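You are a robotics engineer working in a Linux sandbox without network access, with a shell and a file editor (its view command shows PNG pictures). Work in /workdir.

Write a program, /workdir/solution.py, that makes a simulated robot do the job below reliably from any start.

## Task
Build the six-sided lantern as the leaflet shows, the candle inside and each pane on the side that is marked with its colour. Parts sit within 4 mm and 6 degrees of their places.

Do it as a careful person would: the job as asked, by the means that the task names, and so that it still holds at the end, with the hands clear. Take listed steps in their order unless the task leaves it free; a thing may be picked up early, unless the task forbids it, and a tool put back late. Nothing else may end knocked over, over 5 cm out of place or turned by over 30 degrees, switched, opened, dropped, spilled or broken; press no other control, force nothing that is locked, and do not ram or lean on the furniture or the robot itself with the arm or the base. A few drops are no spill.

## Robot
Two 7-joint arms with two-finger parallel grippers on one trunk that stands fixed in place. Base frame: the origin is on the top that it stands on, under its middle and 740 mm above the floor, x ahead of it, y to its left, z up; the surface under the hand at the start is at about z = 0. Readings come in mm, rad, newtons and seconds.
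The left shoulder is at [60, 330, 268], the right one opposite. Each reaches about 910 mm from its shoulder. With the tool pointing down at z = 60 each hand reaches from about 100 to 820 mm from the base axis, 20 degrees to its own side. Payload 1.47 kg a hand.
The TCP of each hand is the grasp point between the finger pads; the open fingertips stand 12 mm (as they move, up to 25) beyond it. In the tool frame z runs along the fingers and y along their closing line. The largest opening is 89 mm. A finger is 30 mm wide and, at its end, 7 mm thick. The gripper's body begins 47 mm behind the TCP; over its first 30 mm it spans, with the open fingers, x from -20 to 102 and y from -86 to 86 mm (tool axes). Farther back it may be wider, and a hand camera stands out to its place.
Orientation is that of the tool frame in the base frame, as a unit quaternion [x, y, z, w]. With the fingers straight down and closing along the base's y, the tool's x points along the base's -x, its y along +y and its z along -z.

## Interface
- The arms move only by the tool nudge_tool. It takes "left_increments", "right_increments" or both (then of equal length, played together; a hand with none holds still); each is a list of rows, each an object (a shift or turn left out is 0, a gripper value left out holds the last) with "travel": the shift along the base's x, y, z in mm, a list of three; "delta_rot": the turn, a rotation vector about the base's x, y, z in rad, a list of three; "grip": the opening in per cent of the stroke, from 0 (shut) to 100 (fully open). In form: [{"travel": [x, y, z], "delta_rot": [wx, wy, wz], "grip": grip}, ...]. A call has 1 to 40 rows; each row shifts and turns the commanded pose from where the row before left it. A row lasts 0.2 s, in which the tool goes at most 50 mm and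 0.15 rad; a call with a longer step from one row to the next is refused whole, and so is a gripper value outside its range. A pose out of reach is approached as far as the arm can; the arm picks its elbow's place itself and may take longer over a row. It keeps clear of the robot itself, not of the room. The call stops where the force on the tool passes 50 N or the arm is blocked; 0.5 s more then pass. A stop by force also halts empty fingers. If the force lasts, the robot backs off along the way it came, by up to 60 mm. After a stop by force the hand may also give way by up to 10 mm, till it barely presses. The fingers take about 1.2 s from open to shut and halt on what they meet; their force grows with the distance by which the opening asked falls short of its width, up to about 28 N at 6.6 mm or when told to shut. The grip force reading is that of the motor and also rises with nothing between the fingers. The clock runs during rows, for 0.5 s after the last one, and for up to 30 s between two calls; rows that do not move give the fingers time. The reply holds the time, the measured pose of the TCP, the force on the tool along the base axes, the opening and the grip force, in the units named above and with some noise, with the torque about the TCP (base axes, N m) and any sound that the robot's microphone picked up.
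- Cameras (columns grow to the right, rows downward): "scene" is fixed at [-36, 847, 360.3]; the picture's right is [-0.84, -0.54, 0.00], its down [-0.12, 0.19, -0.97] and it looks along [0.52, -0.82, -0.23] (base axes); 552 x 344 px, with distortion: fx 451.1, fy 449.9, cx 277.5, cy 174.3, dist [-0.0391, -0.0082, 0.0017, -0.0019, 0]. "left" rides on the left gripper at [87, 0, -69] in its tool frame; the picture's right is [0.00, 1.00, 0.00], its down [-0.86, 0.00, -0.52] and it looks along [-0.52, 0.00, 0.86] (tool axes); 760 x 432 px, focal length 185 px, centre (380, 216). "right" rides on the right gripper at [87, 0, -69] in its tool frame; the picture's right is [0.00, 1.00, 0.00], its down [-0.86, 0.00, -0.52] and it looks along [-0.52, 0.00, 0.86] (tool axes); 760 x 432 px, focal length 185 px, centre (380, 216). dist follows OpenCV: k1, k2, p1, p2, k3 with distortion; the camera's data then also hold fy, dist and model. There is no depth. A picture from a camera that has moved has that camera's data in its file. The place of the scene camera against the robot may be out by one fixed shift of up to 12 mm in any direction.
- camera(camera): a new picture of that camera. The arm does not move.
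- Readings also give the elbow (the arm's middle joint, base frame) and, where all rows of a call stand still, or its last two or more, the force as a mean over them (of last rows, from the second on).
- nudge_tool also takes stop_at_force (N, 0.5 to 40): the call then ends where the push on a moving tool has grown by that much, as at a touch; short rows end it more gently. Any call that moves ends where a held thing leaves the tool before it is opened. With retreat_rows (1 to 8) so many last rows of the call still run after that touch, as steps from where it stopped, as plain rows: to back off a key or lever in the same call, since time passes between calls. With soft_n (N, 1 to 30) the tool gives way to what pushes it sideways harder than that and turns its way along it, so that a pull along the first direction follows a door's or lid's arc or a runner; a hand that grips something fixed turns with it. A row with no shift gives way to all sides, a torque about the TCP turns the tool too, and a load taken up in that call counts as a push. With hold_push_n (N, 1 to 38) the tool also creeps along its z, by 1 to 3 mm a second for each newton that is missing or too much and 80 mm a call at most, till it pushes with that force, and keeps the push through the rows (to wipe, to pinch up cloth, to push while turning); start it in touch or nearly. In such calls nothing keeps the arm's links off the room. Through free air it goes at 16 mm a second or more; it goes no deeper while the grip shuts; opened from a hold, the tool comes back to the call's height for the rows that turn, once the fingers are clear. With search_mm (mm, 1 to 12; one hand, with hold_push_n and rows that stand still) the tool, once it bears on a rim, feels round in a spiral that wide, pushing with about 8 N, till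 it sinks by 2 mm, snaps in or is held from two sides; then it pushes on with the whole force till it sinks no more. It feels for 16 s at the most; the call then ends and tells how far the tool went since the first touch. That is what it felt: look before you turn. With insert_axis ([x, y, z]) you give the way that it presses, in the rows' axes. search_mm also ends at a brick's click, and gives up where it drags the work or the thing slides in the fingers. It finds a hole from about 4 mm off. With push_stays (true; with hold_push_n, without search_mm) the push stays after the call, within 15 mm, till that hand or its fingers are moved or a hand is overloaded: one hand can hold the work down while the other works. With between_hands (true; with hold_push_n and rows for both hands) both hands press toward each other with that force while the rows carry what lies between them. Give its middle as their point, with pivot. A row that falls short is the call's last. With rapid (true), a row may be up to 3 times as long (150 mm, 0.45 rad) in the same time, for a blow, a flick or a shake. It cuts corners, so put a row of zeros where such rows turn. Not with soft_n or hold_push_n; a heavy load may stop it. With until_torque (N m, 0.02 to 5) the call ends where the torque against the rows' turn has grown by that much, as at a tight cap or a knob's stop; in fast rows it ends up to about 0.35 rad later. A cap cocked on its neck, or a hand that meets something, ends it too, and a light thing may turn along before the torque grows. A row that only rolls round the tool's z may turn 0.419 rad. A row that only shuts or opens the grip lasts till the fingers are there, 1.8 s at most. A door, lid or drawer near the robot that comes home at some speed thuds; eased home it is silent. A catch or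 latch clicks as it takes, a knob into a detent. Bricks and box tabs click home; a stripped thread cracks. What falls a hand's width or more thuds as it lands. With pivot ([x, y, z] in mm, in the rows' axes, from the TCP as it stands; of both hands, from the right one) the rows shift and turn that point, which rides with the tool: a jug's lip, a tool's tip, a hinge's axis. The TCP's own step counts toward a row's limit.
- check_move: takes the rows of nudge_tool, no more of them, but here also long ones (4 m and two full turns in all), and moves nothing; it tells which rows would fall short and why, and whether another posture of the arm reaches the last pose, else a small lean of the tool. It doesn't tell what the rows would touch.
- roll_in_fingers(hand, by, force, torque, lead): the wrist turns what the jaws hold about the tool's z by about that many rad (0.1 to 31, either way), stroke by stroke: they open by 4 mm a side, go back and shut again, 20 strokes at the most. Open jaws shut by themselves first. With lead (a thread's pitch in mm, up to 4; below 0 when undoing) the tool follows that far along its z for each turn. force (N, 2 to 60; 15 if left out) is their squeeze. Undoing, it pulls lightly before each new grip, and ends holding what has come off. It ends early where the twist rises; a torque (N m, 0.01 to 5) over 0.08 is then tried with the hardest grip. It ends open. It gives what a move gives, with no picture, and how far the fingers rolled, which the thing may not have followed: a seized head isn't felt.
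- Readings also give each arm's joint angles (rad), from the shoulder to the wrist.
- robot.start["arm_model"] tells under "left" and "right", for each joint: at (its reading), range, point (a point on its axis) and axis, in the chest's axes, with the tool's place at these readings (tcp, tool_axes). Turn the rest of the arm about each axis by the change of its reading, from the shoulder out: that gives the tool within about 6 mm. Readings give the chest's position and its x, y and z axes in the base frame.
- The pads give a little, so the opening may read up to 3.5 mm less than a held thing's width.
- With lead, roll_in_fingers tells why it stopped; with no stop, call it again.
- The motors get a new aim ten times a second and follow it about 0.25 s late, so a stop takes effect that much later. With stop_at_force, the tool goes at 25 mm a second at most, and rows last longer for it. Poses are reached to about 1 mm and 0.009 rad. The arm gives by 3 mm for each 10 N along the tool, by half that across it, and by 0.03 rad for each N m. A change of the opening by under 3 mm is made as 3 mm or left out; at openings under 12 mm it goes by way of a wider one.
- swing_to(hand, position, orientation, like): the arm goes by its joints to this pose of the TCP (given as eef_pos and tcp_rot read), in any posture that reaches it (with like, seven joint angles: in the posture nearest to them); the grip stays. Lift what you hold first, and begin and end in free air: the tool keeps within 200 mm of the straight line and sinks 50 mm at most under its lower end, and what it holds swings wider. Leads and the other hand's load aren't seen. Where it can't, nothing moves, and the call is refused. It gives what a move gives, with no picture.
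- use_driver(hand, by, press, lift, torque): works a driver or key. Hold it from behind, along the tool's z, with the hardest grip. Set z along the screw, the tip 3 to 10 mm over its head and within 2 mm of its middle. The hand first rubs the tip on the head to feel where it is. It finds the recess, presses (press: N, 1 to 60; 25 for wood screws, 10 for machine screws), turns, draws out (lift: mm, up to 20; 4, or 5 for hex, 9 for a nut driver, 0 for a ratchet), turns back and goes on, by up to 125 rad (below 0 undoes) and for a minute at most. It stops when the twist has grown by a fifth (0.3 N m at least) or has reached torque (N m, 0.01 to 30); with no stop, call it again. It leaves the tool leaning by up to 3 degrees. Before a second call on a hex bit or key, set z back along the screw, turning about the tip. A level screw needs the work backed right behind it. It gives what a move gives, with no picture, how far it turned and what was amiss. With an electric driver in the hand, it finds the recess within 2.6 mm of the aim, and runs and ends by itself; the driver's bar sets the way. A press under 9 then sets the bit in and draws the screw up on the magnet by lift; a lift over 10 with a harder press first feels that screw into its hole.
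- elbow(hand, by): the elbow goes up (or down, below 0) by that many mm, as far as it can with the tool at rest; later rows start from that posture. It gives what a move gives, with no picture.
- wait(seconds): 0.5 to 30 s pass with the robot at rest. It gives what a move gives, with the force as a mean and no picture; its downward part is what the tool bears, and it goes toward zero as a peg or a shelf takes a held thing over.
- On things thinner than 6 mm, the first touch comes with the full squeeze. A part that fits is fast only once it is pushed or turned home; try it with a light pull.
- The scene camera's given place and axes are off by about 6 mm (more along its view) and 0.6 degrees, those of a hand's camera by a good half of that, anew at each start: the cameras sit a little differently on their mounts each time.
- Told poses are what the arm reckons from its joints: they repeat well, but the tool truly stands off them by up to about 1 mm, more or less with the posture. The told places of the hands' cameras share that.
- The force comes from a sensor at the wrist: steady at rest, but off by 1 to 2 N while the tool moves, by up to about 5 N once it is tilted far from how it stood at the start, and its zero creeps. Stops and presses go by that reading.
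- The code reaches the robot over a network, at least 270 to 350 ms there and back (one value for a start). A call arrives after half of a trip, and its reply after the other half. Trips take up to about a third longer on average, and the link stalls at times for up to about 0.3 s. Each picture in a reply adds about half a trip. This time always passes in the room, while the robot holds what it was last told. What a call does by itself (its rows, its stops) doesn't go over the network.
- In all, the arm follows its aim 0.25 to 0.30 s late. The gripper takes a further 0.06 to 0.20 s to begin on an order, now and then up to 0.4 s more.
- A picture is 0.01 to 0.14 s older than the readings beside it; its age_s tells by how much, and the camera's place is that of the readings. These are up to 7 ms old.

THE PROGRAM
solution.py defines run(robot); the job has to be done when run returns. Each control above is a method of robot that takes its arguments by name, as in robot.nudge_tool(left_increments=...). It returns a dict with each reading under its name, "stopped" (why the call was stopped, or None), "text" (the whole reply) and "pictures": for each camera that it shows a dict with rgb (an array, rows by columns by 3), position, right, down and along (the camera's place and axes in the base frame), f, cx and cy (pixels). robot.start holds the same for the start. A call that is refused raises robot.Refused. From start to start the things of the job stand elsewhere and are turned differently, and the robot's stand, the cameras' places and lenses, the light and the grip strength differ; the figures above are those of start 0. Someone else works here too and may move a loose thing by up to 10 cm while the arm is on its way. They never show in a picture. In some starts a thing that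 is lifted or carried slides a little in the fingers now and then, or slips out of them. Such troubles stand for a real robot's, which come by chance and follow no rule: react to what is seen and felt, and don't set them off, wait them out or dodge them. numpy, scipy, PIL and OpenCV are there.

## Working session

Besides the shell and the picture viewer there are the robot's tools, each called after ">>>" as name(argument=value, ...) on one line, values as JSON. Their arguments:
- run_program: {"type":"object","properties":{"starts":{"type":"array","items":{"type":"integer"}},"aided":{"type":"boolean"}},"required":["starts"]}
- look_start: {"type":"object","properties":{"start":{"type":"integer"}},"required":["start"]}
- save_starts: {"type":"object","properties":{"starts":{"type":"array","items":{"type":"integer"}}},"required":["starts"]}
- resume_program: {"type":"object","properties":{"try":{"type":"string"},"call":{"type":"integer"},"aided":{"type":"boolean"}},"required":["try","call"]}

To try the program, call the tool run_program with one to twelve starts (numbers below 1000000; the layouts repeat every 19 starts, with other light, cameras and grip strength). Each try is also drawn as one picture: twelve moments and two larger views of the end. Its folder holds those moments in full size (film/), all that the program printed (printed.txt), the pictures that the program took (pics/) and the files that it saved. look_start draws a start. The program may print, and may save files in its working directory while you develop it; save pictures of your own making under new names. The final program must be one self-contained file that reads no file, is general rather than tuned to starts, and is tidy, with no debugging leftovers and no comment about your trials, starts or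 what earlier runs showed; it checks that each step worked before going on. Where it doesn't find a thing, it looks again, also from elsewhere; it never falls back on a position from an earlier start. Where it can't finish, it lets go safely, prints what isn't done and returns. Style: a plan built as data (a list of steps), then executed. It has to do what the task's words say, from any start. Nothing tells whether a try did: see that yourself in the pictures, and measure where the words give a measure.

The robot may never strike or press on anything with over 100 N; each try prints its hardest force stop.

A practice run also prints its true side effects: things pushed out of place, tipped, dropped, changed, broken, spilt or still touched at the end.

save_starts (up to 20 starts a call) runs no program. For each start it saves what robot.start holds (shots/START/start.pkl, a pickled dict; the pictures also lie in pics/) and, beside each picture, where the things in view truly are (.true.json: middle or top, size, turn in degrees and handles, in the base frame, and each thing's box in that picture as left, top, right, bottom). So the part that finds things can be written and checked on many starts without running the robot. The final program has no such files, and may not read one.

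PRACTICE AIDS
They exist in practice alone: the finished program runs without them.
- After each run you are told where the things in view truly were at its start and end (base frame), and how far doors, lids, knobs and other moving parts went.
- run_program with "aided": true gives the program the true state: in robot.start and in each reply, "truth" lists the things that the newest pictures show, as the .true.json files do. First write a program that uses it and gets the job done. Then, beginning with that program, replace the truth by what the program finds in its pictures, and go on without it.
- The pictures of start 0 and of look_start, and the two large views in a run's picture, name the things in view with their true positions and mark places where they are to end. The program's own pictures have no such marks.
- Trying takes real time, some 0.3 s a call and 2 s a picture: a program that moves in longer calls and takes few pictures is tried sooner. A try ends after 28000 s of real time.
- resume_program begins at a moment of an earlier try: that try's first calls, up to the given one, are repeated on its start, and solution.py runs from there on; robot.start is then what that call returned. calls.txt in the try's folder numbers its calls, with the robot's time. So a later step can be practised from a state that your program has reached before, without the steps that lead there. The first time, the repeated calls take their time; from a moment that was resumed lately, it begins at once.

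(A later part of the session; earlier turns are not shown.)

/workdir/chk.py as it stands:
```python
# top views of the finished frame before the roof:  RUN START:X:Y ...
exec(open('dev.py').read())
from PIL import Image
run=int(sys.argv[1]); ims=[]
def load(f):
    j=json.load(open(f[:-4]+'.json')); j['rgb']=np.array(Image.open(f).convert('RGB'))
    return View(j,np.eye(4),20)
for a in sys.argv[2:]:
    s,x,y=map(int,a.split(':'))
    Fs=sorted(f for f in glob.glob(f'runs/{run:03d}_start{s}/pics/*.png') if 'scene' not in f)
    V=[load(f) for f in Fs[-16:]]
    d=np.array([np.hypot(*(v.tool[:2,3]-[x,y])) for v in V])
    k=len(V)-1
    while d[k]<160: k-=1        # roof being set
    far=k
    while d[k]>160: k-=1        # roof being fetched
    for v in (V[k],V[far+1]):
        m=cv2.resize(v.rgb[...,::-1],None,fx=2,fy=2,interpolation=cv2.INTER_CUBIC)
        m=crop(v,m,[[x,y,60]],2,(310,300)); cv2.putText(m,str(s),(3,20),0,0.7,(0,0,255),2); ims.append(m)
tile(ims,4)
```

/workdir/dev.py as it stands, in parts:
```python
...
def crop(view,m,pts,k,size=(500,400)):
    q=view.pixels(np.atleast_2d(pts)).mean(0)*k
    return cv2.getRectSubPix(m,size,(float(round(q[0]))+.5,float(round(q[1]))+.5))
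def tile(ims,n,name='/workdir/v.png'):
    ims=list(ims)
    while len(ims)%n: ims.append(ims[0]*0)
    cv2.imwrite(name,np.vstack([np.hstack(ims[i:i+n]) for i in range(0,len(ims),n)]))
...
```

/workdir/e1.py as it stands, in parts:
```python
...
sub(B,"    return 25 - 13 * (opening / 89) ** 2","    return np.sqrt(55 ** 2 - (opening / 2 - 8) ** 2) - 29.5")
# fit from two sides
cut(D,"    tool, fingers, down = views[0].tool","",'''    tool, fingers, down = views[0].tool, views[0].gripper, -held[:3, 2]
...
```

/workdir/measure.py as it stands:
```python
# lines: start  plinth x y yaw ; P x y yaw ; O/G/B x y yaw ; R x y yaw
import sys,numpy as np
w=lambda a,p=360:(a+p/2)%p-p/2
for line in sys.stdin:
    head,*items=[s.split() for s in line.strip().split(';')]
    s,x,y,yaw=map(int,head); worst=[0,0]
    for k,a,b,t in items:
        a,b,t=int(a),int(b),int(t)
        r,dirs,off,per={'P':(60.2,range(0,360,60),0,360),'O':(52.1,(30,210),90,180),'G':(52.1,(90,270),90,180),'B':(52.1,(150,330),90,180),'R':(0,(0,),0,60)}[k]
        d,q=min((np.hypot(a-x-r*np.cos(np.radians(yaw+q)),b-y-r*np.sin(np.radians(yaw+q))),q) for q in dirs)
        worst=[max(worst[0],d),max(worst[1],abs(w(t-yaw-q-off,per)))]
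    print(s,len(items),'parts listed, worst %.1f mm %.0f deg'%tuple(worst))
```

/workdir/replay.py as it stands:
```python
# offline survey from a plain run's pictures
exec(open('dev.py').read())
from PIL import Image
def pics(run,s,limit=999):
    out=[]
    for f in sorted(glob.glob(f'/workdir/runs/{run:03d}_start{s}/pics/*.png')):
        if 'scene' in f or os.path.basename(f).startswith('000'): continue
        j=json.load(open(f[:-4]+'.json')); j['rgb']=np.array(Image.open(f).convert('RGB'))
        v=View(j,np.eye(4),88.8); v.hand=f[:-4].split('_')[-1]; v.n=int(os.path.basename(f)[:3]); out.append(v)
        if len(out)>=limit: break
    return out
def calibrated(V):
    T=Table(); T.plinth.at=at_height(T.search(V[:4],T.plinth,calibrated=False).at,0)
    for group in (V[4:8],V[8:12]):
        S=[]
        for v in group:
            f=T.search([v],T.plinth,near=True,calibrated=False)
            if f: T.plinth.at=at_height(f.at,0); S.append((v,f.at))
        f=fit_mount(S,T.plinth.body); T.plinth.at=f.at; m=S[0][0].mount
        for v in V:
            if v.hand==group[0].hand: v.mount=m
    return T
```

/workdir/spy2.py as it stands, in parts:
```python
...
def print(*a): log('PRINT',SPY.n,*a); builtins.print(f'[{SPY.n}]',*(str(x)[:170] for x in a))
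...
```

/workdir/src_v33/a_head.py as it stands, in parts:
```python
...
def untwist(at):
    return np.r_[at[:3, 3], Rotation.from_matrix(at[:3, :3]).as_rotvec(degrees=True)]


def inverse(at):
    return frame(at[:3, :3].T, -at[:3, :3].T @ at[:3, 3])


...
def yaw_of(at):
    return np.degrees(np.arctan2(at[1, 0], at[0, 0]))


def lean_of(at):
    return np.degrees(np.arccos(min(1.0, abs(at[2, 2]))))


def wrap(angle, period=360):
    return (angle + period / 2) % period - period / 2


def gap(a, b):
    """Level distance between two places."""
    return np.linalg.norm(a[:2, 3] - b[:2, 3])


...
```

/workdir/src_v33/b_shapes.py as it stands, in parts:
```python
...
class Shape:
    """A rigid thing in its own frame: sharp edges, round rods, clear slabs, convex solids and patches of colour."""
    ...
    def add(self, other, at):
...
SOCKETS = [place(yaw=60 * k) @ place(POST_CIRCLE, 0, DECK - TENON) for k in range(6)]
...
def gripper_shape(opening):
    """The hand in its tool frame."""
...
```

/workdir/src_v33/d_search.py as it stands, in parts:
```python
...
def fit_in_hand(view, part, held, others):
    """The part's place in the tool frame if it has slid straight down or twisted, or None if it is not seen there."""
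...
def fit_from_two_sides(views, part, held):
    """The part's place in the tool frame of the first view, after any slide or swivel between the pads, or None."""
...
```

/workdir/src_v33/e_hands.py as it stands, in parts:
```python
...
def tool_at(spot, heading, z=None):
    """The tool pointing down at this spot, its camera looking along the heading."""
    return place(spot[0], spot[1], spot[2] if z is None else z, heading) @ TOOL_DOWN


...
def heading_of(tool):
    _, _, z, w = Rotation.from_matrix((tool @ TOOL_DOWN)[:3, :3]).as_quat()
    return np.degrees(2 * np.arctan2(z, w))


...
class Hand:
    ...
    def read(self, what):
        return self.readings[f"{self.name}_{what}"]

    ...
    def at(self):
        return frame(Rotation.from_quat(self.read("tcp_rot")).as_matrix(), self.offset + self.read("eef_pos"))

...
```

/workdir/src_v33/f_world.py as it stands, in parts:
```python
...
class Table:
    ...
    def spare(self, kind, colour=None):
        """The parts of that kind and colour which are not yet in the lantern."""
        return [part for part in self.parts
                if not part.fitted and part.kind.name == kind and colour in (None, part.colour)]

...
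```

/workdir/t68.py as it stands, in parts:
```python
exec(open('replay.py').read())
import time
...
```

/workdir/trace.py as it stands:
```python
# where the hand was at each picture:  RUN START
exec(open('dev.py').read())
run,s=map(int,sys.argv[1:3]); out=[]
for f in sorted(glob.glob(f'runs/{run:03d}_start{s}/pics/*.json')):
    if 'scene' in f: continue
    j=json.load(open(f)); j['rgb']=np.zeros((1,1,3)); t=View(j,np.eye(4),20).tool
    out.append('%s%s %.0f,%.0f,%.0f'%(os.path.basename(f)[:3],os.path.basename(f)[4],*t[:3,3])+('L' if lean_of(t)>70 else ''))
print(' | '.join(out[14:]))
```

>>> run_program(starts=[105,106,109,110,111,112,113,114,115,116])

```text
start 105: the program ran to its end; ended at 878 s after 448 calls; force stops 0; side effects: none; picture: runs/053_start105/film.png
truly, at the start (base frame, mm): lantern plinth middle [368.0, 31.0, 11.0], turned -42.0 degrees; lantern post middle [194.0, 331.0, 70.0], turned -104.0 degrees; lantern post middle [180.0, 277.0, 70.0], turned -104.0 degrees; lantern post middle [167.0, 224.0, 70.0], turned -104.0 degrees; lantern post middle [252.0, 316.0, 70.0], turned -104.0 degrees; lantern post middle [238.0, 263.0, 70.0], turned -104.0 degrees; lantern post middle [225.0, 209.0, 70.0], turned -104.0 degrees; orange pane middle [242.0, -158.0, 62.0], turned -84.0 degrees; green pane middle [297.0, -153.0, 62.0], turned -84.0 degrees; blue pane middle [250.0, -242.0, 62.0], turned -84.0 degrees; orange pane middle [360.0, -231.0, 62.0], turned -84.0 degrees; green pane middle [348.0, -148.0, 62.0], turned -84.0 degrees; blue pane middle [305.0, -236.0, 62.0], turned -84.0 degrees; flameless votive middle [214.0, -41.0, 34.0], turned 155.0 degrees; lantern roof middle [415.0, 375.0, 51.0],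 turned -116.0 degrees; pane holder middle [299.0, -195.0, 12.0], turned -84.0 degrees
truly, at the end (base frame, mm): lantern plinth middle [368.0, 31.0, 11.0], turned -42.0 degrees; lantern post middle [323.0, 72.0, 70.0], turned 138.0 degrees; lantern post middle [311.0, 13.0, 70.0], turned -161.0 degrees; lantern post middle [355.0, -28.0, 70.0], turned -102.0 degrees; lantern post middle [425.0, 50.0, 70.0], turned 19.0 degrees; lantern post middle [413.0, -9.0, 70.0], turned -41.0 degrees; orange pane middle [317.0, 42.0, 76.0], turned -102.0 degrees; green pane middle [333.0, -7.0, 76.0], turned -42.0 degrees; blue pane middle [384.0, -18.0, 76.0], turned -162.0 degrees; orange pane middle [419.0, 20.0, 76.0], turned -102.0 degrees; lantern roof middle [368.0, 31.0, 173.0], turned -162.0 degrees; pane holder middle [299.0, -195.0, 12.0], turned -85.0 degrees; leaflet middle [625.0, -124.0, 133.0], turned -90.0 degrees; post holder middle [209.0, 270.0, 11.0], turned -104.0 degrees
The lantern is built.

start 106: the program ran to its end; ended at 1390 s after 666 calls; force stops 0; side effects: none; picture: runs/053_start106/film.png
truly, at the start (base frame, mm): lantern plinth middle [206.0, -37.0, 11.0], turned 73.0 degrees; lantern post middle [289.0, 243.0, 70.0], turned -82.0 degrees; lantern post middle [297.0, 188.0, 70.0], turned -82.0 degrees; lantern post middle [305.0, 134.0, 70.0], turned -82.0 degrees; lantern post middle [348.0, 252.0, 70.0], turned -82.0 degrees; lantern post middle [356.0, 197.0, 70.0], turned -82.0 degrees; lantern post middle [364.0, 143.0, 70.0], turned -82.0 degrees; orange pane middle [269.0, -251.0, 62.0], turned -76.0 degrees; green pane middle [323.0, -238.0, 62.0], turned -76.0 degrees; blue pane middle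 [290.0, -332.0, 62.0], turned -76.0 degrees; orange pane middle [397.0, -305.0, 62.0], turned -76.0 degrees; green pane middle [373.0, -225.0, 62.0], turned -76.0 degrees; blue pane middle [343.0, -319.0, 62.0], turned -76.0 degrees; flameless votive middle [405.0, 43.0, 34.0], turned -82.0 degrees; lantern roof middle [535.0, 220.0, 51.0], turned 3.0 degrees; leaflet middle [580.0, -199.0, 133.0], turned -95.0 degrees
truly, at the end (base frame, mm): lantern plinth middle [206.0, -37.0, 11.0], turned 73.0 degrees; lantern post middle [247.0, -81.0, 70.0], turned -47.0 degrees; lantern post middle [188.0, -94.0, 70.0], turned -107.0 degrees; lantern post middle [265.0, -23.0, 70.0], turned 11.0 degrees; orange pane middle [217.0, -87.0, 76.0], turned -167.0 degrees; green pane middle [255.0, -52.0, 76.0], turned -107.0 degrees; lantern roof middle [206.0, -38.0, 173.0], turned -47.0 degrees; leaflet middle [580.0, -199.0, 133.0], turned -95.0 degrees; pane holder middle [331.0, -279.0, 12.0], turned -76.0 degrees; post holder middle [326.0, 193.0, 11.0], turned -82.0 degrees
post: the left arm did not get there (stopped in row 17 (left hand): the held thing left the tool; the commanded pose is now the measured one)
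The lantern is built.

start 109: the program ran to its end; ended at 910 s after 466 calls; force stops 0; side effects: none; picture: runs/053_start109/film.png
truly, at the start (base frame, mm): lantern plinth middle [260.0, -1.0, 11.0], turned 85.0 degrees; lantern post middle [280.0, 283.0, 70.0], turned -112.0 degrees; lantern post middle [259.0, 232.0, 70.0], turned -112.0 degrees; lantern post middle [239.0, 181.0, 70.0], turned -112.0 degrees; lantern post middle [336.0, 260.0, 70.0], turned -112.0 degrees; lantern post middle [315.0, 209.0, 70.0], turned -112.0 degrees; lantern post middle [294.0, 158.0, 70.0], turned -112.0 degrees; orange pane middle [279.0, -224.0, 62.0], turned -68.0 degrees; green pane middle [331.0, -203.0, 62.0], turned -68.0 degrees; blue pane middle [310.0, -302.0, 62.0], turned -68.0 degrees; orange pane middle [413.0, -261.0, 62.0], turned -68.0 degrees; green pane middle [378.0, -184.0, 62.0], turned -68.0 degrees; blue pane middle [362.0, -281.0, 62.0], turned -68.0 degrees; flameless votive middle [427.0, -94.0, 34.0], turned 175.0 degrees; lantern roof middle [532.0, 325.0, 51.0], turned 134.0 degrees; leaflet middle [582.0, -48.0, 133.0], turned -88.0 degrees
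truly, at the end (base frame, mm): lantern plinth middle [260.0, -1.0, 11.0], turned 85.0 degrees; lantern post middle [205.0, -26.0, 70.0], turned -155.0 degrees; lantern post middle [210.0, 33.0, 70.0], turned 146.0 degrees; lantern post middle [255.0, -60.0, 70.0], turned -95.0 degrees; lantern post middle [314.0, 26.0, 70.0], turned 26.0 degrees; lantern post middle [264.0, 60.0, 70.0], turned 85.0 degrees; lantern post middle [309.0, -34.0, 70.0], turned -35.0 degrees; orange pane middle [282.0, -47.0, 76.0], turned -155.0 degrees; green pane middle [312.0, -4.0, 76.0], turned -94.0 degrees; blue pane middle [289.0, 43.0, 76.0], turned 146.0 degrees; orange pane middle [237.0, 47.0, 76.0], turned 26.0 degrees; green pane middle [207.0, 4.0, 76.0], turned -94.0 degrees; lantern roof middle [259.0, -1.0, 173.0], turned 86.0 degrees; pane holder middle [344.0, -243.0, 12.0], turned -68.0 degrees; post holder middle [287.0, 220.0, 11.0], turned -112.0 degrees; leaflet middle [582.0, -48.0, 133.0], turned -88.0 degrees
The lantern is built.

start 110: the program ran to its end; ended at 981 s after 492 calls; force stops 0; side effects: none; picture: runs/053_start110/film.png
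truly, at the start (base frame, mm): lantern plinth middle [200.0, -16.0, 11.0], turned -12.0 degrees; lantern post middle [306.0, 285.0, 70.0], turned -122.0 degrees; lantern post middle [277.0, 239.0, 70.0], turned -122.0 degrees; lantern post middle [248.0, 192.0, 70.0], turned -122.0 degrees; lantern post middle [357.0, 254.0, 70.0], turned -122.0 degrees; lantern post middle [328.0, 207.0, 70.0], turned -122.0 degrees; lantern post middle [299.0, 160.0, 70.0], turned -122.0 degrees; orange pane middle [223.0, -163.0, 62.0], turned -120.0 degrees; green pane middle [271.0, -190.0, 62.0], turned -120.0 degrees; blue pane middle [181.0, -236.0, 62.0], turned -120.0 degrees; orange pane middle [277.0, -291.0, 62.0], turned -120.0 degrees; green pane middle [315.0, -216.0, 62.0], turned -120.0 degrees; blue pane middle [229.0, -263.0, 62.0], turned -120.0 degrees; flameless votive middle [389.0, 9.0, 34.0], turned 44.0 degrees; lantern roof middle [520.0, 326.0, 51.0], turned 45.0 degrees; post holder middle [302.0, 223.0, 11.0], turned -122.0 degrees
truly, at the end (base frame, mm): lantern plinth middle [200.0, -16.0, 11.0], turned -12.0 degrees; lantern post middle [161.0, -61.0, 70.0], turned -132.0 degrees; lantern post middle [219.0, -73.0, 70.0], turned -72.0 degrees; lantern post middle [259.0, -28.0, 70.0], turned -12.0 degrees; lantern post middle [240.0, 29.0, 70.0], turned 50.0 degrees; orange pane middle [250.0, 0.0, 76.0], turned -72.0 degrees; green pane middle [190.0, -67.0, 76.0], turned 169.0 degrees; blue pane middle [240.0, -50.0, 76.0], turned -132.0 degrees; lantern roof middle [201.0, -17.0, 173.0], turned -11.0 degrees; post holder middle [302.0, 223.0, 11.0], turned -122.0 degrees; pane holder middle [249.0, -226.0, 12.0], turned -120.0 degrees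; leaflet middle [657.0, -35.0, 133.0], turned -88.0 degrees
The lantern is built.

start 111: the program ran to its end; ended at 907 s after 461 calls; force stops 0; side effects: none; picture: runs/053_start111/film.png
truly, at the start (base frame, mm): lantern plinth middle [290.0, 22.0, 11.0], turned 19.0 degrees; lantern post middle [271.0, 306.0, 70.0], turned -105.0 degrees; lantern post middle [257.0, 253.0, 70.0], turned -105.0 degrees; lantern post middle [243.0, 200.0, 70.0], turned -105.0 degrees; lantern post middle [329.0, 291.0, 70.0], turned -105.0 degrees; lantern post middle [315.0, 237.0, 70.0], turned -105.0 degrees; lantern post middle [301.0, 184.0, 70.0], turned -105.0 degrees; orange pane middle [188.0, -142.0, 62.0], turned -114.0 degrees; green pane middle [238.0, -164.0, 62.0], turned -114.0 degrees; blue pane middle [154.0, -218.0, 62.0], turned -114.0 degrees; orange pane middle [254.0, -264.0, 62.0], turned -114.0 degrees; green pane middle [285.0, -186.0, 62.0], turned -114.0 degrees; blue pane middle [204.0, -241.0, 62.0], turned -114.0 degrees; flameless votive middle [459.0, 84.0, 34.0], turned 147.0 degrees; lantern roof middle [506.0, 301.0, 51.0], turned 92.0 degrees; leaflet middle [629.0, -50.0, 133.0], turned -90.0 degrees
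truly, at the end (base frame, mm): lantern plinth middle [290.0, 22.0, 11.0], turned 19.0 degrees; lantern post middle [233.0, 2.0, 70.0], turned -160.0 degrees; lantern post middle [245.0, 61.0, 70.0], turned 139.0 degrees; lantern post middle [279.0, -37.0, 70.0], turned -100.0 degrees; lantern post middle [347.0, 41.0, 70.0], turned 20.0 degrees; lantern post middle [302.0, 80.0, 70.0], turned 79.0 degrees; lantern post middle [336.0, -18.0, 70.0], turned -41.0 degrees; green pane middle [308.0, -28.0, 76.0], turned -161.0 degrees; blue pane middle [342.0, 12.0, 76.0], turned -101.0 degrees; green pane middle [273.0, 71.0, 76.0], turned -161.0 degrees; blue pane middle [239.0, 31.0, 76.0], turned -101.0 degrees; lantern roof middle [291.0, 21.0, 173.0], turned 19.0 degrees; post holder middle [286.0, 245.0, 11.0], turned -105.0 degrees; pane holder middle [219.0, -202.0, 12.0], turned -115.0 degrees; leaflet middle [629.0, -50.0, 133.0], turned -90.0 degrees
The lantern is built.

start 112: the program ran to its end; ended at 965 s after 467 calls; force stops 0; side effects: none; picture: runs/053_start112/film.png
truly, at the start (base frame, mm): lantern plinth middle [366.0, 42.0, 11.0], turned -26.0 degrees; lantern post middle [257.0, 358.0, 70.0], turned -103.0 degrees; lantern post middle [245.0, 304.0, 70.0], turned -103.0 degrees; lantern post middle [232.0, 250.0, 70.0], turned -103.0 degrees; lantern post middle [316.0, 344.0, 70.0], turned -103.0 degrees; lantern post middle [303.0, 290.0, 70.0], turned -103.0 degrees; lantern post middle [291.0, 237.0, 70.0], turned -103.0 degrees; orange pane middle [354.0, -127.0, 62.0], turned -93.0 degrees; green pane middle [408.0, -129.0, 62.0], turned -93.0 degrees; blue pane middle [350.0, -211.0, 62.0],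 turned -93.0 degrees; orange pane middle [460.0, -216.0, 62.0], turned -93.0 degrees; green pane middle [460.0, -132.0, 62.0], turned -93.0 degrees; blue pane middle [405.0, -213.0, 62.0], turned -93.0 degrees; flameless votive middle [221.0, 164.0, 34.0], turned -90.0 degrees; lantern roof middle [493.0, 341.0, 51.0], turned -30.0 degrees; pane holder middle [405.0, -171.0, 12.0], turned -93.0 degrees
truly, at the end (base frame, mm): lantern plinth middle [367.0, 42.0, 11.0], turned -26.0 degrees; lantern post middle [371.0, -18.0, 70.0], turned -87.0 degrees; lantern post middle [313.0, 68.0, 70.0], turned 154.0 degrees; lantern post middle [317.0, 8.0, 70.0], turned -146.0 degrees; lantern post middle [420.0, 15.0, 70.0], turned -26.0 degrees; lantern post middle [363.0, 102.0, 70.0], turned 94.0 degrees; lantern post middle [416.0, 75.0, 70.0], turned 33.0 degrees; orange pane middle [315.0, 38.0, 76.0], turned -86.0 degrees; green pane middle [343.0, -5.0, 76.0], turned 155.0 degrees; blue pane middle [395.0, -1.0, 76.0], turned -147.0 degrees; orange pane middle [418.0, 45.0, 76.0], turned -86.0 degrees; green pane middle [389.0, 89.0, 76.0], turned 154.0 degrees; blue pane middle [337.0, 85.0, 76.0], turned -147.0 degrees; lantern roof middle [366.0, 41.0, 173.0], turned -86.0 degrees; pane holder middle [404.0, -171.0, 12.0], turned -93.0 degrees; post holder middle [274.0, 297.0, 11.0], turned -103.0 degrees
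The lantern is built.

start 113: the program ran to its end; ended at 874 s after 454 calls; force stops 0; side effects: none; picture: runs/053_start113/film.png
truly, at the start (base frame, mm): lantern plinth middle [177.0, -45.0, 11.0], turned -100.0 degrees; lantern post middle [197.0, 261.0, 70.0], turned -93.0 degrees; lantern post middle [194.0, 207.0, 70.0], turned -93.0 degrees; lantern post middle [191.0, 152.0, 70.0], turned -93.0 degrees; lantern post middle [257.0, 258.0, 70.0], turned -93.0 degrees; lantern post middle [254.0, 203.0, 70.0], turned -93.0 degrees; lantern post middle [251.0, 148.0, 70.0], turned -93.0 degrees; orange pane middle [419.0, -149.0, 62.0], turned -122.0 degrees; green pane middle [466.0, -179.0, 62.0], turned -122.0 degrees; blue pane middle [374.0, -220.0, 62.0], turned -122.0 degrees; orange pane middle [467.0, -279.0, 62.0], turned -122.0 degrees; green pane middle [509.0, -206.0, 62.0], turned -122.0 degrees; blue pane middle [421.0, -250.0, 62.0], turned -122.0 degrees; flameless votive middle [348.0, 46.0, 34.0], turned 75.0 degrees; lantern roof middle [582.0, 303.0, 51.0], turned 7.0 degrees; pane holder middle [442.0, -213.0, 12.0], turned -122.0 degrees
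truly, at the end (base frame, mm): lantern plinth middle [177.0, -45.0, 11.0], turned -100.0 degrees; lantern post middle [166.0, -104.0, 70.0], turned -100.0 degrees; lantern post middle [223.0, -84.0, 70.0], turned -41.0 degrees; lantern post middle [234.0, -25.0, 70.0], turned 20.0 degrees; orange pane middle [195.0, -94.0, 76.0], turned -161.0 degrees; green pane middle [229.0, -54.0, 76.0], turned -101.0 degrees; blue pane middle [211.0, -6.0, 76.0], turned -40.0 degrees; lantern roof middle [178.0, -45.0, 173.0], turned -41.0 degrees; pane holder middle [442.0, -213.0, 12.0], turned -122.0 degrees; post holder middle [223.0, 205.0, 11.0], turned -93.0 degrees; leaflet middle [662.0, -41.0, 133.0], turned -90.0 degrees
The lantern is built.

start 114: the program ran to its end; ended at 939 s after 485 calls; force stops 0; side effects: none; picture: runs/053_start114/film.png
truly, at the start (base frame, mm): lantern plinth middle [448.0, 65.0, 11.0], turned -6.0 degrees; lantern post middle [193.0, 278.0, 70.0], turned -59.0 degrees; lantern post middle [222.0, 231.0, 70.0], turned -59.0 degrees; lantern post middle [250.0, 184.0, 70.0], turned -59.0 degrees; lantern post middle [245.0, 310.0, 70.0], turned -59.0 degrees; lantern post middle [273.0, 262.0, 70.0], turned -59.0 degrees; lantern post middle [302.0, 215.0, 70.0], turned -59.0 degrees; orange pane middle [415.0, -73.0, 62.0], turned -103.0 degrees; green pane middle [469.0, -86.0, 62.0], turned -103.0 degrees; blue pane middle [396.0, -155.0, 62.0], turned -103.0 degrees; orange pane middle [503.0, -180.0, 62.0], turned -103.0 degrees; green pane middle [518.0, -98.0, 62.0], turned -103.0 degrees; blue pane middle [449.0, -168.0, 62.0], turned -103.0 degrees; flameless votive middle [222.0, 70.0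, 34.0], turned -107.0 degrees; lantern roof middle [539.0, 352.0, 51.0], turned 161.0 degrees; post holder middle [247.0, 247.0, 11.0], turned -59.0 degrees
truly, at the end (base frame, mm): lantern plinth middle [448.0, 65.0, 11.0], turned -6.0 degrees; lantern post middle [389.0, 70.0, 70.0], turned 174.0 degrees; lantern post middle [414.0, 15.0, 70.0], turned -126.0 degrees; lantern post middle [484.0, 113.0, 70.0], turned 54.0 degrees; lantern post middle [424.0, 119.0, 70.0], turned 114.0 degrees; lantern post middle [473.0, 10.0, 70.0], turned -66.0 degrees; lantern post middle [508.0, 59.0, 70.0], turned -5.0 degrees; green pane middle [443.0, 12.0, 76.0], turned 174.0 degrees; blue pane middle [490.0, 34.0, 76.0], turned -126.0 degrees; green pane middle [454.0, 116.0, 76.0], turned 174.0 degrees; blue pane middle [406.0, 95.0, 76.0], turned -126.0 degrees; lantern roof middle [448.0, 64.0, 173.0], turned 114.0 degrees; post holder middle [247.0, 247.0, 11.0], turned -59.0 degrees; pane holder middle [456.0, -126.0, 12.0], turned -104.0 degrees
The lantern is built.

start 115: the program ran to its end; ended at 910 s after 469 calls; force stops 0; side effects: none; picture: runs/053_start115/film.png
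truly, at the start (base frame, mm): lantern plinth middle [226.0, 97.0, 11.0], turned 67.0 degrees; lantern post middle [212.0, 414.0, 70.0], turned -92.0 degrees; lantern post middle [210.0, 359.0, 70.0], turned -92.0 degrees; lantern post middle [208.0, 304.0, 70.0], turned -92.0 degrees; lantern post middle [272.0, 411.0, 70.0], turned -92.0 degrees; lantern post middle [270.0, 356.0, 70.0], turned -92.0 degrees; lantern post middle [268.0, 301.0, 70.0], turned -92.0 degrees; orange pane middle [314.0, -153.0, 62.0], turned -62.0 degrees; green pane middle [363.0, -127.0, 62.0], turned -62.0 degrees; blue pane middle [353.0, -227.0, 62.0], turned -62.0 degrees; orange pane middle [450.0, -176.0, 62.0], turned -62.0 degrees; green pane middle [408.0, -103.0, 62.0], turned -62.0 degrees; blue pane middle [402.0, -202.0, 62.0], turned -62.0 degrees; flameless votive middle [359.0, 79.0, 34.0], turned -90.0 degrees; lantern roof middle [427.0, 453.0, 51.0], turned 74.0 degrees; leaflet middle [597.0, -19.0, 133.0], turned -90.0 degrees
truly, at the end (base frame, mm): lantern plinth middle [226.0, 97.0, 11.0], turned 67.0 degrees; lantern post middle [203.0, 42.0, 70.0], turned -113.0 degrees; lantern post middle [286.0, 105.0, 70.0], turned 7.0 degrees; lantern post middle [263.0, 49.0, 70.0], turned -53.0 degrees; orange pane middle [233.0, 46.0, 76.0], turned -174.0 degrees; green pane middle [275.0, 77.0, 76.0], turned -113.0 degrees; lantern roof middle [227.0, 96.0, 173.0], turned 7.0 degrees; pane holder middle [380.0, -165.0, 12.0], turned -62.0 degrees; post holder middle [240.0, 357.0, 11.0], turned -92.0 degrees; leaflet middle [597.0, -19.0, 133.0], turned -90.0 degrees
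The lantern is built.

start 116: the program ran to its end; ended at 945 s after 479 calls; force stops 0; side effects: none; picture: runs/053_start116/film.png
truly, at the start (base frame, mm): lantern plinth middle [276.0, 156.0, 11.0], turned 23.0 degrees; lantern post middle [235.0, 421.0, 70.0], turned -90.0 degrees; lantern post middle [235.0, 366.0, 70.0], turned -90.0 degrees; lantern post middle [234.0, 311.0, 70.0], turned -90.0 degrees; lantern post middle [295.0, 421.0, 70.0], turned -90.0 degrees; lantern post middle [295.0, 366.0, 70.0], turned -90.0 degrees; lantern post middle [294.0, 311.0, 70.0], turned -90.0 degrees; orange pane middle [238.0, -1.0, 62.0], turned -100.0 degrees; green pane middle [293.0, -10.0, 62.0], turned -100.0 degrees; blue pane middle [224.0, -84.0, 62.0], turned -100.0 degrees; orange pane middle [333.0, -102.0, 62.0], turned -100.0 degrees; green pane middle [343.0, -19.0, 62.0], turned -100.0 degrees; blue pane middle [279.0, -93.0, 62.0], turned -100.0 degrees; flameless votive middle [419.0, 41.0, 34.0], turned 80.0 degrees; lantern roof middle [476.0, 462.0, 51.0], turned 178.0 degrees; leaflet middle [629.0, 100.0, 133.0], turned -90.0 degrees
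truly, at the end (base frame, mm): lantern plinth middle [276.0, 156.0, 11.0], turned 23.0 degrees; lantern post middle [228.0, 192.0, 70.0], turned 142.0 degrees; lantern post middle [268.0, 96.0, 70.0], turned -96.0 degrees; lantern post middle [220.0, 133.0, 70.0], turned -158.0 degrees; lantern post middle [324.0, 120.0, 70.0], turned -37.0 degrees; lantern post middle [331.0, 179.0, 70.0], turned 23.0 degrees; lantern post middle [283.0, 215.0, 70.0], turned 83.0 degrees; orange pane middle [308.0, 197.0, 76.0], turned -37.0 degrees; green pane middle [295.0, 108.0, 76.0], turned 22.0 degrees; blue pane middle [328.0, 150.0, 76.0], turned -98.0 degrees; orange pane middle [244.0, 114.0, 76.0], turned -38.0 degrees; green pane middle [256.0, 203.0, 76.0], turned 23.0 degrees; blue pane middle [225.0, 163.0, 76.0], turned -97.0 degrees; lantern roof middle [276.0, 156.0, 173.0], turned 143.0 degrees; post holder middle [264.0, 366.0, 11.0], turned -91.0 degrees; leaflet middle [629.0, 100.0, 133.0], turned -90.0 degrees
The lantern is built.
```

```bash
cd /workdir && cmp solution.py sol_v33.py && python3 measure.py <<'EOF'
105 368 31 -42;P 323 72 138;P 311 13 -161;P 355 -28 -102;P 425 50 19;P 413 -9 -41;O 317 42 -102;G 333 -7 -42;B 384 -18 -162;O 419 20 -102;R 368 31 -162
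106 206 -37 73;P 247 -81 -47;P 188 -94 -107;P 265 -23 11;O 217 -87 -167;G 255 -52 -107;R 206 -38 -47
109 260 -1 85;P 205 -26 -155;P 210 33 146;P 255 -60 -95;P 314 26 26;P 264 60 85;P 309 -34 -35;O 282 -47 -155;G 312 -4 -94;B 289 43 146;O 237 47 26;G 207 4 -94;R 259 -1 86
110 200 -16 -12;P 161 -61 -132;P 219 -73 -72;P 259 -28 -12;P 240 29 50;O 250 0 -72;G 190 -67 169;B 240 -50 -132;R 201 -17 -11
111 290 22 19;P 233 2 -160;P 245 61 139;P 279 -37 -100;P 347 41 20;P 302 80 79;P 336 -18 -41;G 308 -28 -161;B 342 12 -101;G 273 71 -161;B 239 31 -101;R 291 21 19
112 367 42 -26;P 371 -18 -87;P 313 68 154;P 317 8 -146;P 420 15 -26;P 363 102 94;P 416 75 33;O 315 38 -86;G 343 -5 155;B 395 -1 -147;O 418 45 -86;G 389 89 154;B 337 85 -147;R 366 41 -86
113 177 -45 -100;P 166 -104 -100;P 223 -84 -41;P 234 -25 20;O 195 -94 -161;G 229 -54 -101;B 211 -6 -40;R 178 -45 -41
114 448 65 -6;P 389 70 174;P 414 15 -126;P 484 113 54;P 424 119 114;P 473 10 -66;P 508 59 -5;G 443 12 174;B 490 34 -126;G 454 116 174;B 406 95 -126;R 448 64 114
115 226 97 67;P 203 42 -113;P 286 105 7;P 263 49 -53;O 233 46 -174;G 275 77 -113;R 227 96 7
116 276 156 23;P 228 192 142;P 268 96 -96;P 220 133 -158;P 324 120 -37;P 331 179 23;P 283 215 83;O 308 197 -37;G 295 108 22;B 328 150 -98;O 244 114 -38;G 256 203 23;B 225 163 -97;R 276 156 143
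EOF
python3 chk.py 53 105:368:31 106:206:-37 109:260:-1 110:200:-16 111:290:22 112:367:42 113:177:-45 114:448:65 115:226:97 116:276:156; python3 trace.py 53 106 | fold -w 220
```

```text
105 10 parts listed, worst 0.8 mm 1 deg
106 6 parts listed, worst 1.1 mm 2 deg
109 12 parts listed, worst 1.7 mm 1 deg
110 8 parts listed, worst 1.5 mm 2 deg
111 11 parts listed, worst 1.4 mm 1 deg
112 13 parts listed, worst 1.4 mm 1 deg
113 7 parts listed, worst 1.0 mm 1 deg
114 11 parts listed, worst 1.9 mm 1 deg
115 6 parts listed, worst 1.4 mm 1 deg
116 13 parts listed, worst 1.4 mm 1 deg
044l 407,45,200 | 046l 406,42,92 | 062l 207,-38,280 | 067l 207,-38,72 | 073l 207,-38,108 | 079l 291,243,201 | 082l 290,242,165 | 097l 165,6,280 | 102l 419,55,310 | 103r 421,-91,249L | 108l 166,8,280 | 112l 165,8,141 | 12
3l 166,7,279 | 127l 165,8,141 | 132l 419,55,310 | 133r 421,-90,250L | 138l 166,8,280 | 143l 165,8,143 | 153l 420,54,310 | 154r 420,-89,250L | 159l 166,10,280 | 163l 165,10,143 | 172l 166,9,279 | 176l 165,8,143 | 182l 166
,9,279 | 186l 166,8,144 | 192l 166,12,280 | 196l 165,11,144 | 206l 166,7,280 | 210l 166,7,145 | 219l 420,54,309 | 220r 420,-90,250L | 225l 165,13,280 | 229l 164,12,142 | 239l 166,12,281 | 243l 166,12,141 | 252l 164,14,28
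0 | 257l 163,13,142 | 261l 443,75,280 | 263l 396,73,280 | 266l 406,28,280 | 268r 462,-260,330 | 270l 450,179,330 | 272l 421,449,330 | 274r 451,-50,330 | 277r 301,-200,300 | 279l 331,298,300 | 281l 481,329,301 | 283l 330,
60,301 | 289l 363,21,101 | 291l 362,21,75 | 301l 419,-40,249L | 304r 418,-199,440 | 306r 445,-74,439 | 308r 395,-76,440 | 312r 420,-57,375 | 314r 420,-56,349 | 325r 249,-82,280 | 329r 248,-80,139 | 338r 249,-80,176 | 344
l 298,187,201 | 346l 297,187,165 | 355l 149,-50,280 | 359l 149,-50,139 | 365l 149,-51,175 | 371l 348,250,200 | 373l 348,251,165 | 385l 166,6,280 | 389l 166,6,138 | 400l 166,5,175 | 406l 305,133,200 | 408l 306,133,165 | 4
16l 189,-95,280 | 420l 189,-95,138 | 428l 190,-95,174 | 433l 356,196,201 | 435l 357,196,164 | 446l 224,21,280 | 450l 224,19,138 | 457l 224,19,175 | 463l 365,142,200 | 465l 365,142,165 | 477l 266,-23,280 | 481l 264,-24,13
8 | 488l 265,-24,174 | 494r 291,-334,200 | 496r 290,-333,148 | 508r 244,-3,280 | 513r 419,-55,310 | 514l 419,91,249L | 518r 245,-2,280 | 522r 246,0,235 | 535r 245,-0,177 | 540r 322,-237,200 | 542r 324,-238,148 | 554r 257
,-52,279 | 558r 258,-52,232 | 569r 258,-51,172 | 574r 269,-251,201 | 576r 269,-251,148 | 587r 219,-87,280 | 591r 220,-87,230 | 600r 220,-87,171 | 605r 344,-319,200 | 607r 343,-319,148 | 620r 170,-72,280 | 624r 169,-72,23
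0 | 637r 169,-72,171 | 642r 375,-224,200 | 644r 376,-224,148 | 654r 158,-22,279 | 658r 158,-22,232 | 667r 158,-21,171 | 672r 397,-306,201 | 674r 397,-306,148 | 682r 195,14,280 | 686r 196,14,230 | 694r 196,14,172 | 700l 5
35,220,201 | 702l 536,220,145 | 711l 311,24,280 | 715l 206,-37,236 | 723l 207,-38,277
```

View /workdir/v.png

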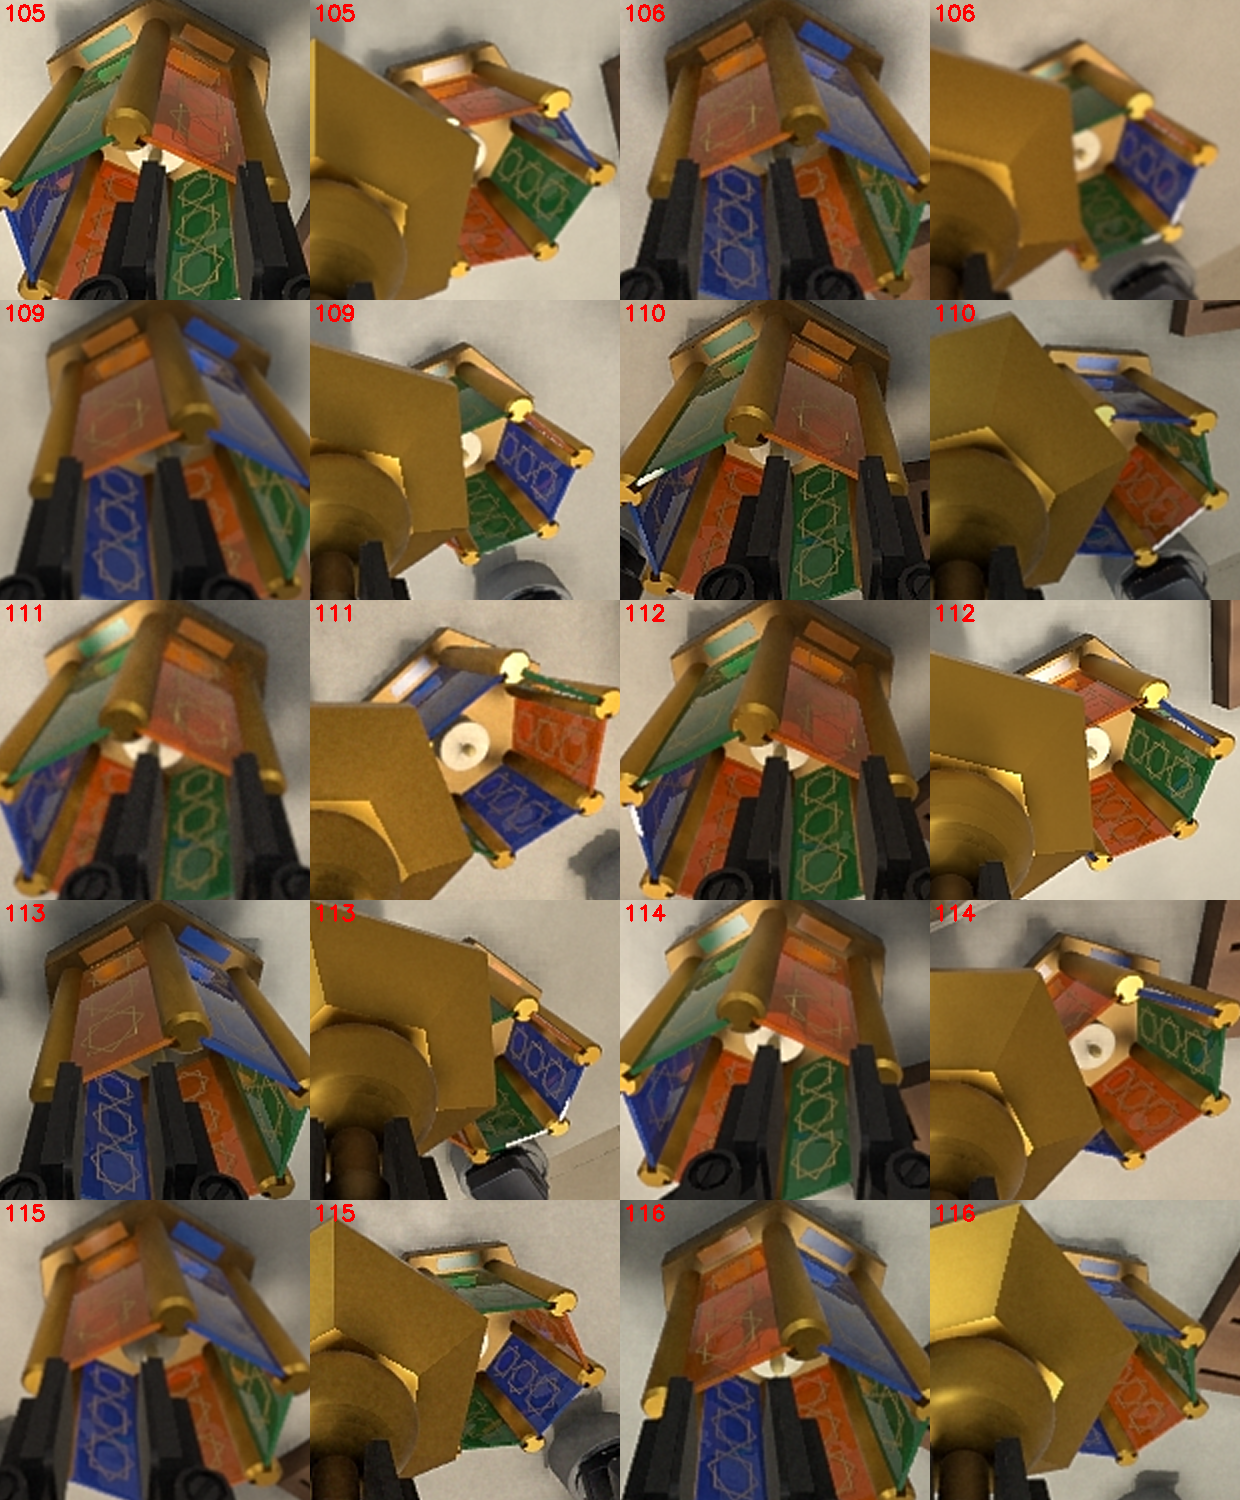

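View /workdir/runs/053_start106/film.png

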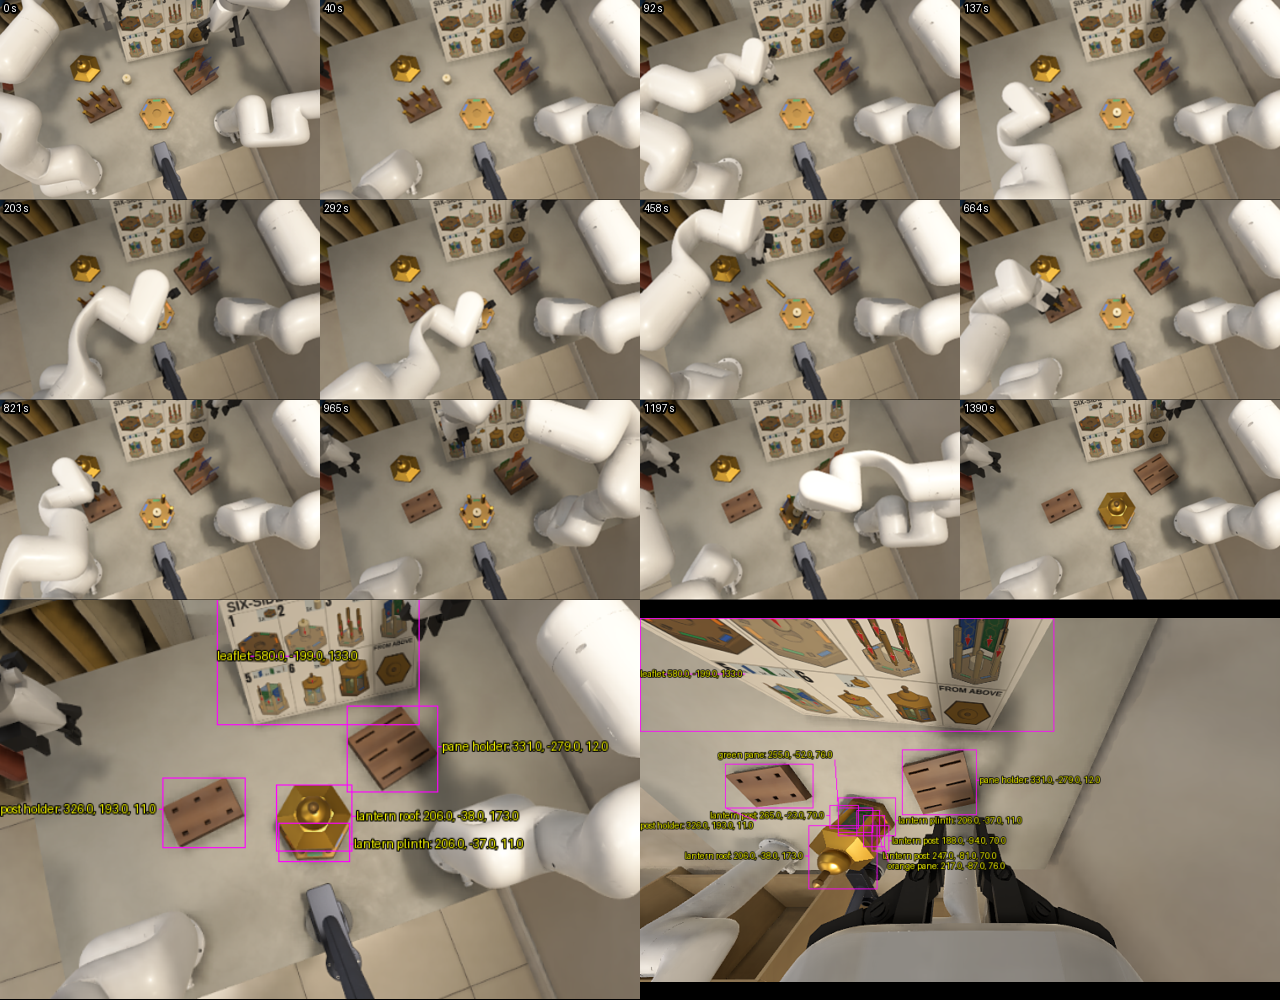

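```bash
cd /workdir && cat > t69.py <<'EOF'
exec(open('replay.py').read())
A=pics(53,106); T=calibrated(A); V={v.n:v for v in A}
for v in A[17:]:
    if v.hand=='left' and v.n>90: v.gripper=Shape().add(gripper_shape(17),v.tool)
part=T.spare('post')[0]
holder=-82
turn=wrap(heading_of(V[82].tool)-holder); print('turn vs holder',turn)
seat=min((T.plinth.at@s for s in SOCKETS),key=lambda a:gap(a,V[97].tool)); turn=wrap(heading_of(V[97].tool)-yaw_of(seat)); print('turn vs seat',turn)
held0=inverse(tool_at([0,0,107],30*round(turn/30)))
known=held0
for n in (97,102,108,112,123,127,132,138,143,153,159,163,176,186,196,210,219,229,243,257):
    v=V[n]
    if n+1 in V and V[n+1].hand=='right':
        known=fit_from_two_sides([v,V[n+1]],part,held0); print('   two sides',untwist(inverse(held0)@known).round(1))
    s=fit_in_hand(v,part,known,Shape())
    print(n,'z %.0f'%v.tool[2,3],'heading vs seat %.1f lean %.1f'%(wrap(heading_of(v.tool)-yaw_of(seat)),lean_of(v.tool)),None if s is None else untwist(inverse(held0)@s).round(1))
ims=[]
for n in (97,103,112,143,385,389,186,220):
    v=V[n]; a=V[n-1] if v.hand=='right' else v; k=3
    m=cv2.resize(v.rgb[...,::-1],None,fx=k,fy=k,interpolation=cv2.INTER_CUBIC)
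    m=crop(v,m,[a.tool[:3,3]+a.tool[:3,2]*(45 if v.hand=='right' else 25)],k,(300,480)); cv2.putText(m,str(n),(3,20),0,0.7,(0,0,255),2); ims.append(m)
tile(ims,4)
EOF
python3 t69.py
```

```text
turn vs holder -29.666184201583633
turn vs seat -29.841542494279793
97 z 280 heading vs seat -29.8 lean 0.2 [-5.2  3.1 -2.4  1.4  2.8 -2.4]
   two sides [-8.2  5.6 -1.6  2.2  3.7 -0. ]
102 z 310 heading vs seat 46.6 lean 0.1 [-5.9  3.8 -1.3  1.4  2.5 -0.1]
108 z 280 heading vs seat -29.6 lean 4.3 [-6.   3.8 -1.4  1.4  2.5 -0.7]
112 z 141 heading vs seat -29.7 lean 4.3 [-7.8  5.  -1.5  2.1  3.6 -0. ]
123 z 279 heading vs seat -30.2 lean 5.7 [-3.9  2.7 -1.7  0.8  1.5 -0.9]
127 z 141 heading vs seat -29.2 lean 2.8 [-9.3  6.2 -3.3  2.6  4.2  0.4]
   two sides [-8.3  5.7 -3.4  2.2  3.5 -0. ]
132 z 310 heading vs seat 46.7 lean 2.8 [-6.   4.  -3.1  1.4  2.3  0.1]
138 z 280 heading vs seat -30.1 lean 4.4 [-6.1  3.8 -3.1  1.3  2.4 -1. ]
143 z 143 heading vs seat -28.6 lean 4.0 [-7.9  5.1 -3.2  2.   3.5  0.4]
   two sides [-6.3  4.6 -3.6  1.4  2.3 -0. ]
153 z 310 heading vs seat 46.5 lean 5.5 [-3.9  2.8 -3.1  0.6  1.  -0.6]
159 z 280 heading vs seat -29.7 lean 2.8 [-4.   2.7 -3.   0.5  1.1 -1.2]
163 z 143 heading vs seat -29.6 lean 2.7 [-6.   4.1 -3.1  1.3  2.2 -0.2]
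176 z 143 heading vs seat -24.7 lean 2.1 [-6.   4.4 -3.5  1.4  2.1 -0.8]
186 z 144 heading vs seat -33.4 lean 1.0 [-6.3  4.7 -4.1  1.5  2.2 -1.5]
196 z 144 heading vs seat -29.2 lean 1.2 [-0.8  1.2 -4.2 -0.1 -0.6 -2.2]
210 z 145 heading vs seat -29.4 lean 0.9 [-5.8  4.6 -5.3  1.5  2.  -0.9]
   two sides [ 2.8 -0.6 -2.5 -2.  -3.7  0. ]
219 z 309 heading vs seat 46.6 lean 4.2 [ 4.5 -1.9 -2.1 -2.5 -4.6 -1. ]
229 z 142 heading vs seat -20.8 lean 3.7 [ 3.7 -1.6 -2.2 -2.3 -4.2 -0.6]
243 z 141 heading vs seat -38.9 lean 3.2 [ 2.7 -1.3 -1.9 -2.1 -3.6 -1.9]
257 z 142 heading vs seat -25.7 lean 2.4 [ 0.9  0.1 -3.2 -1.5 -2.7 -1.4]
```

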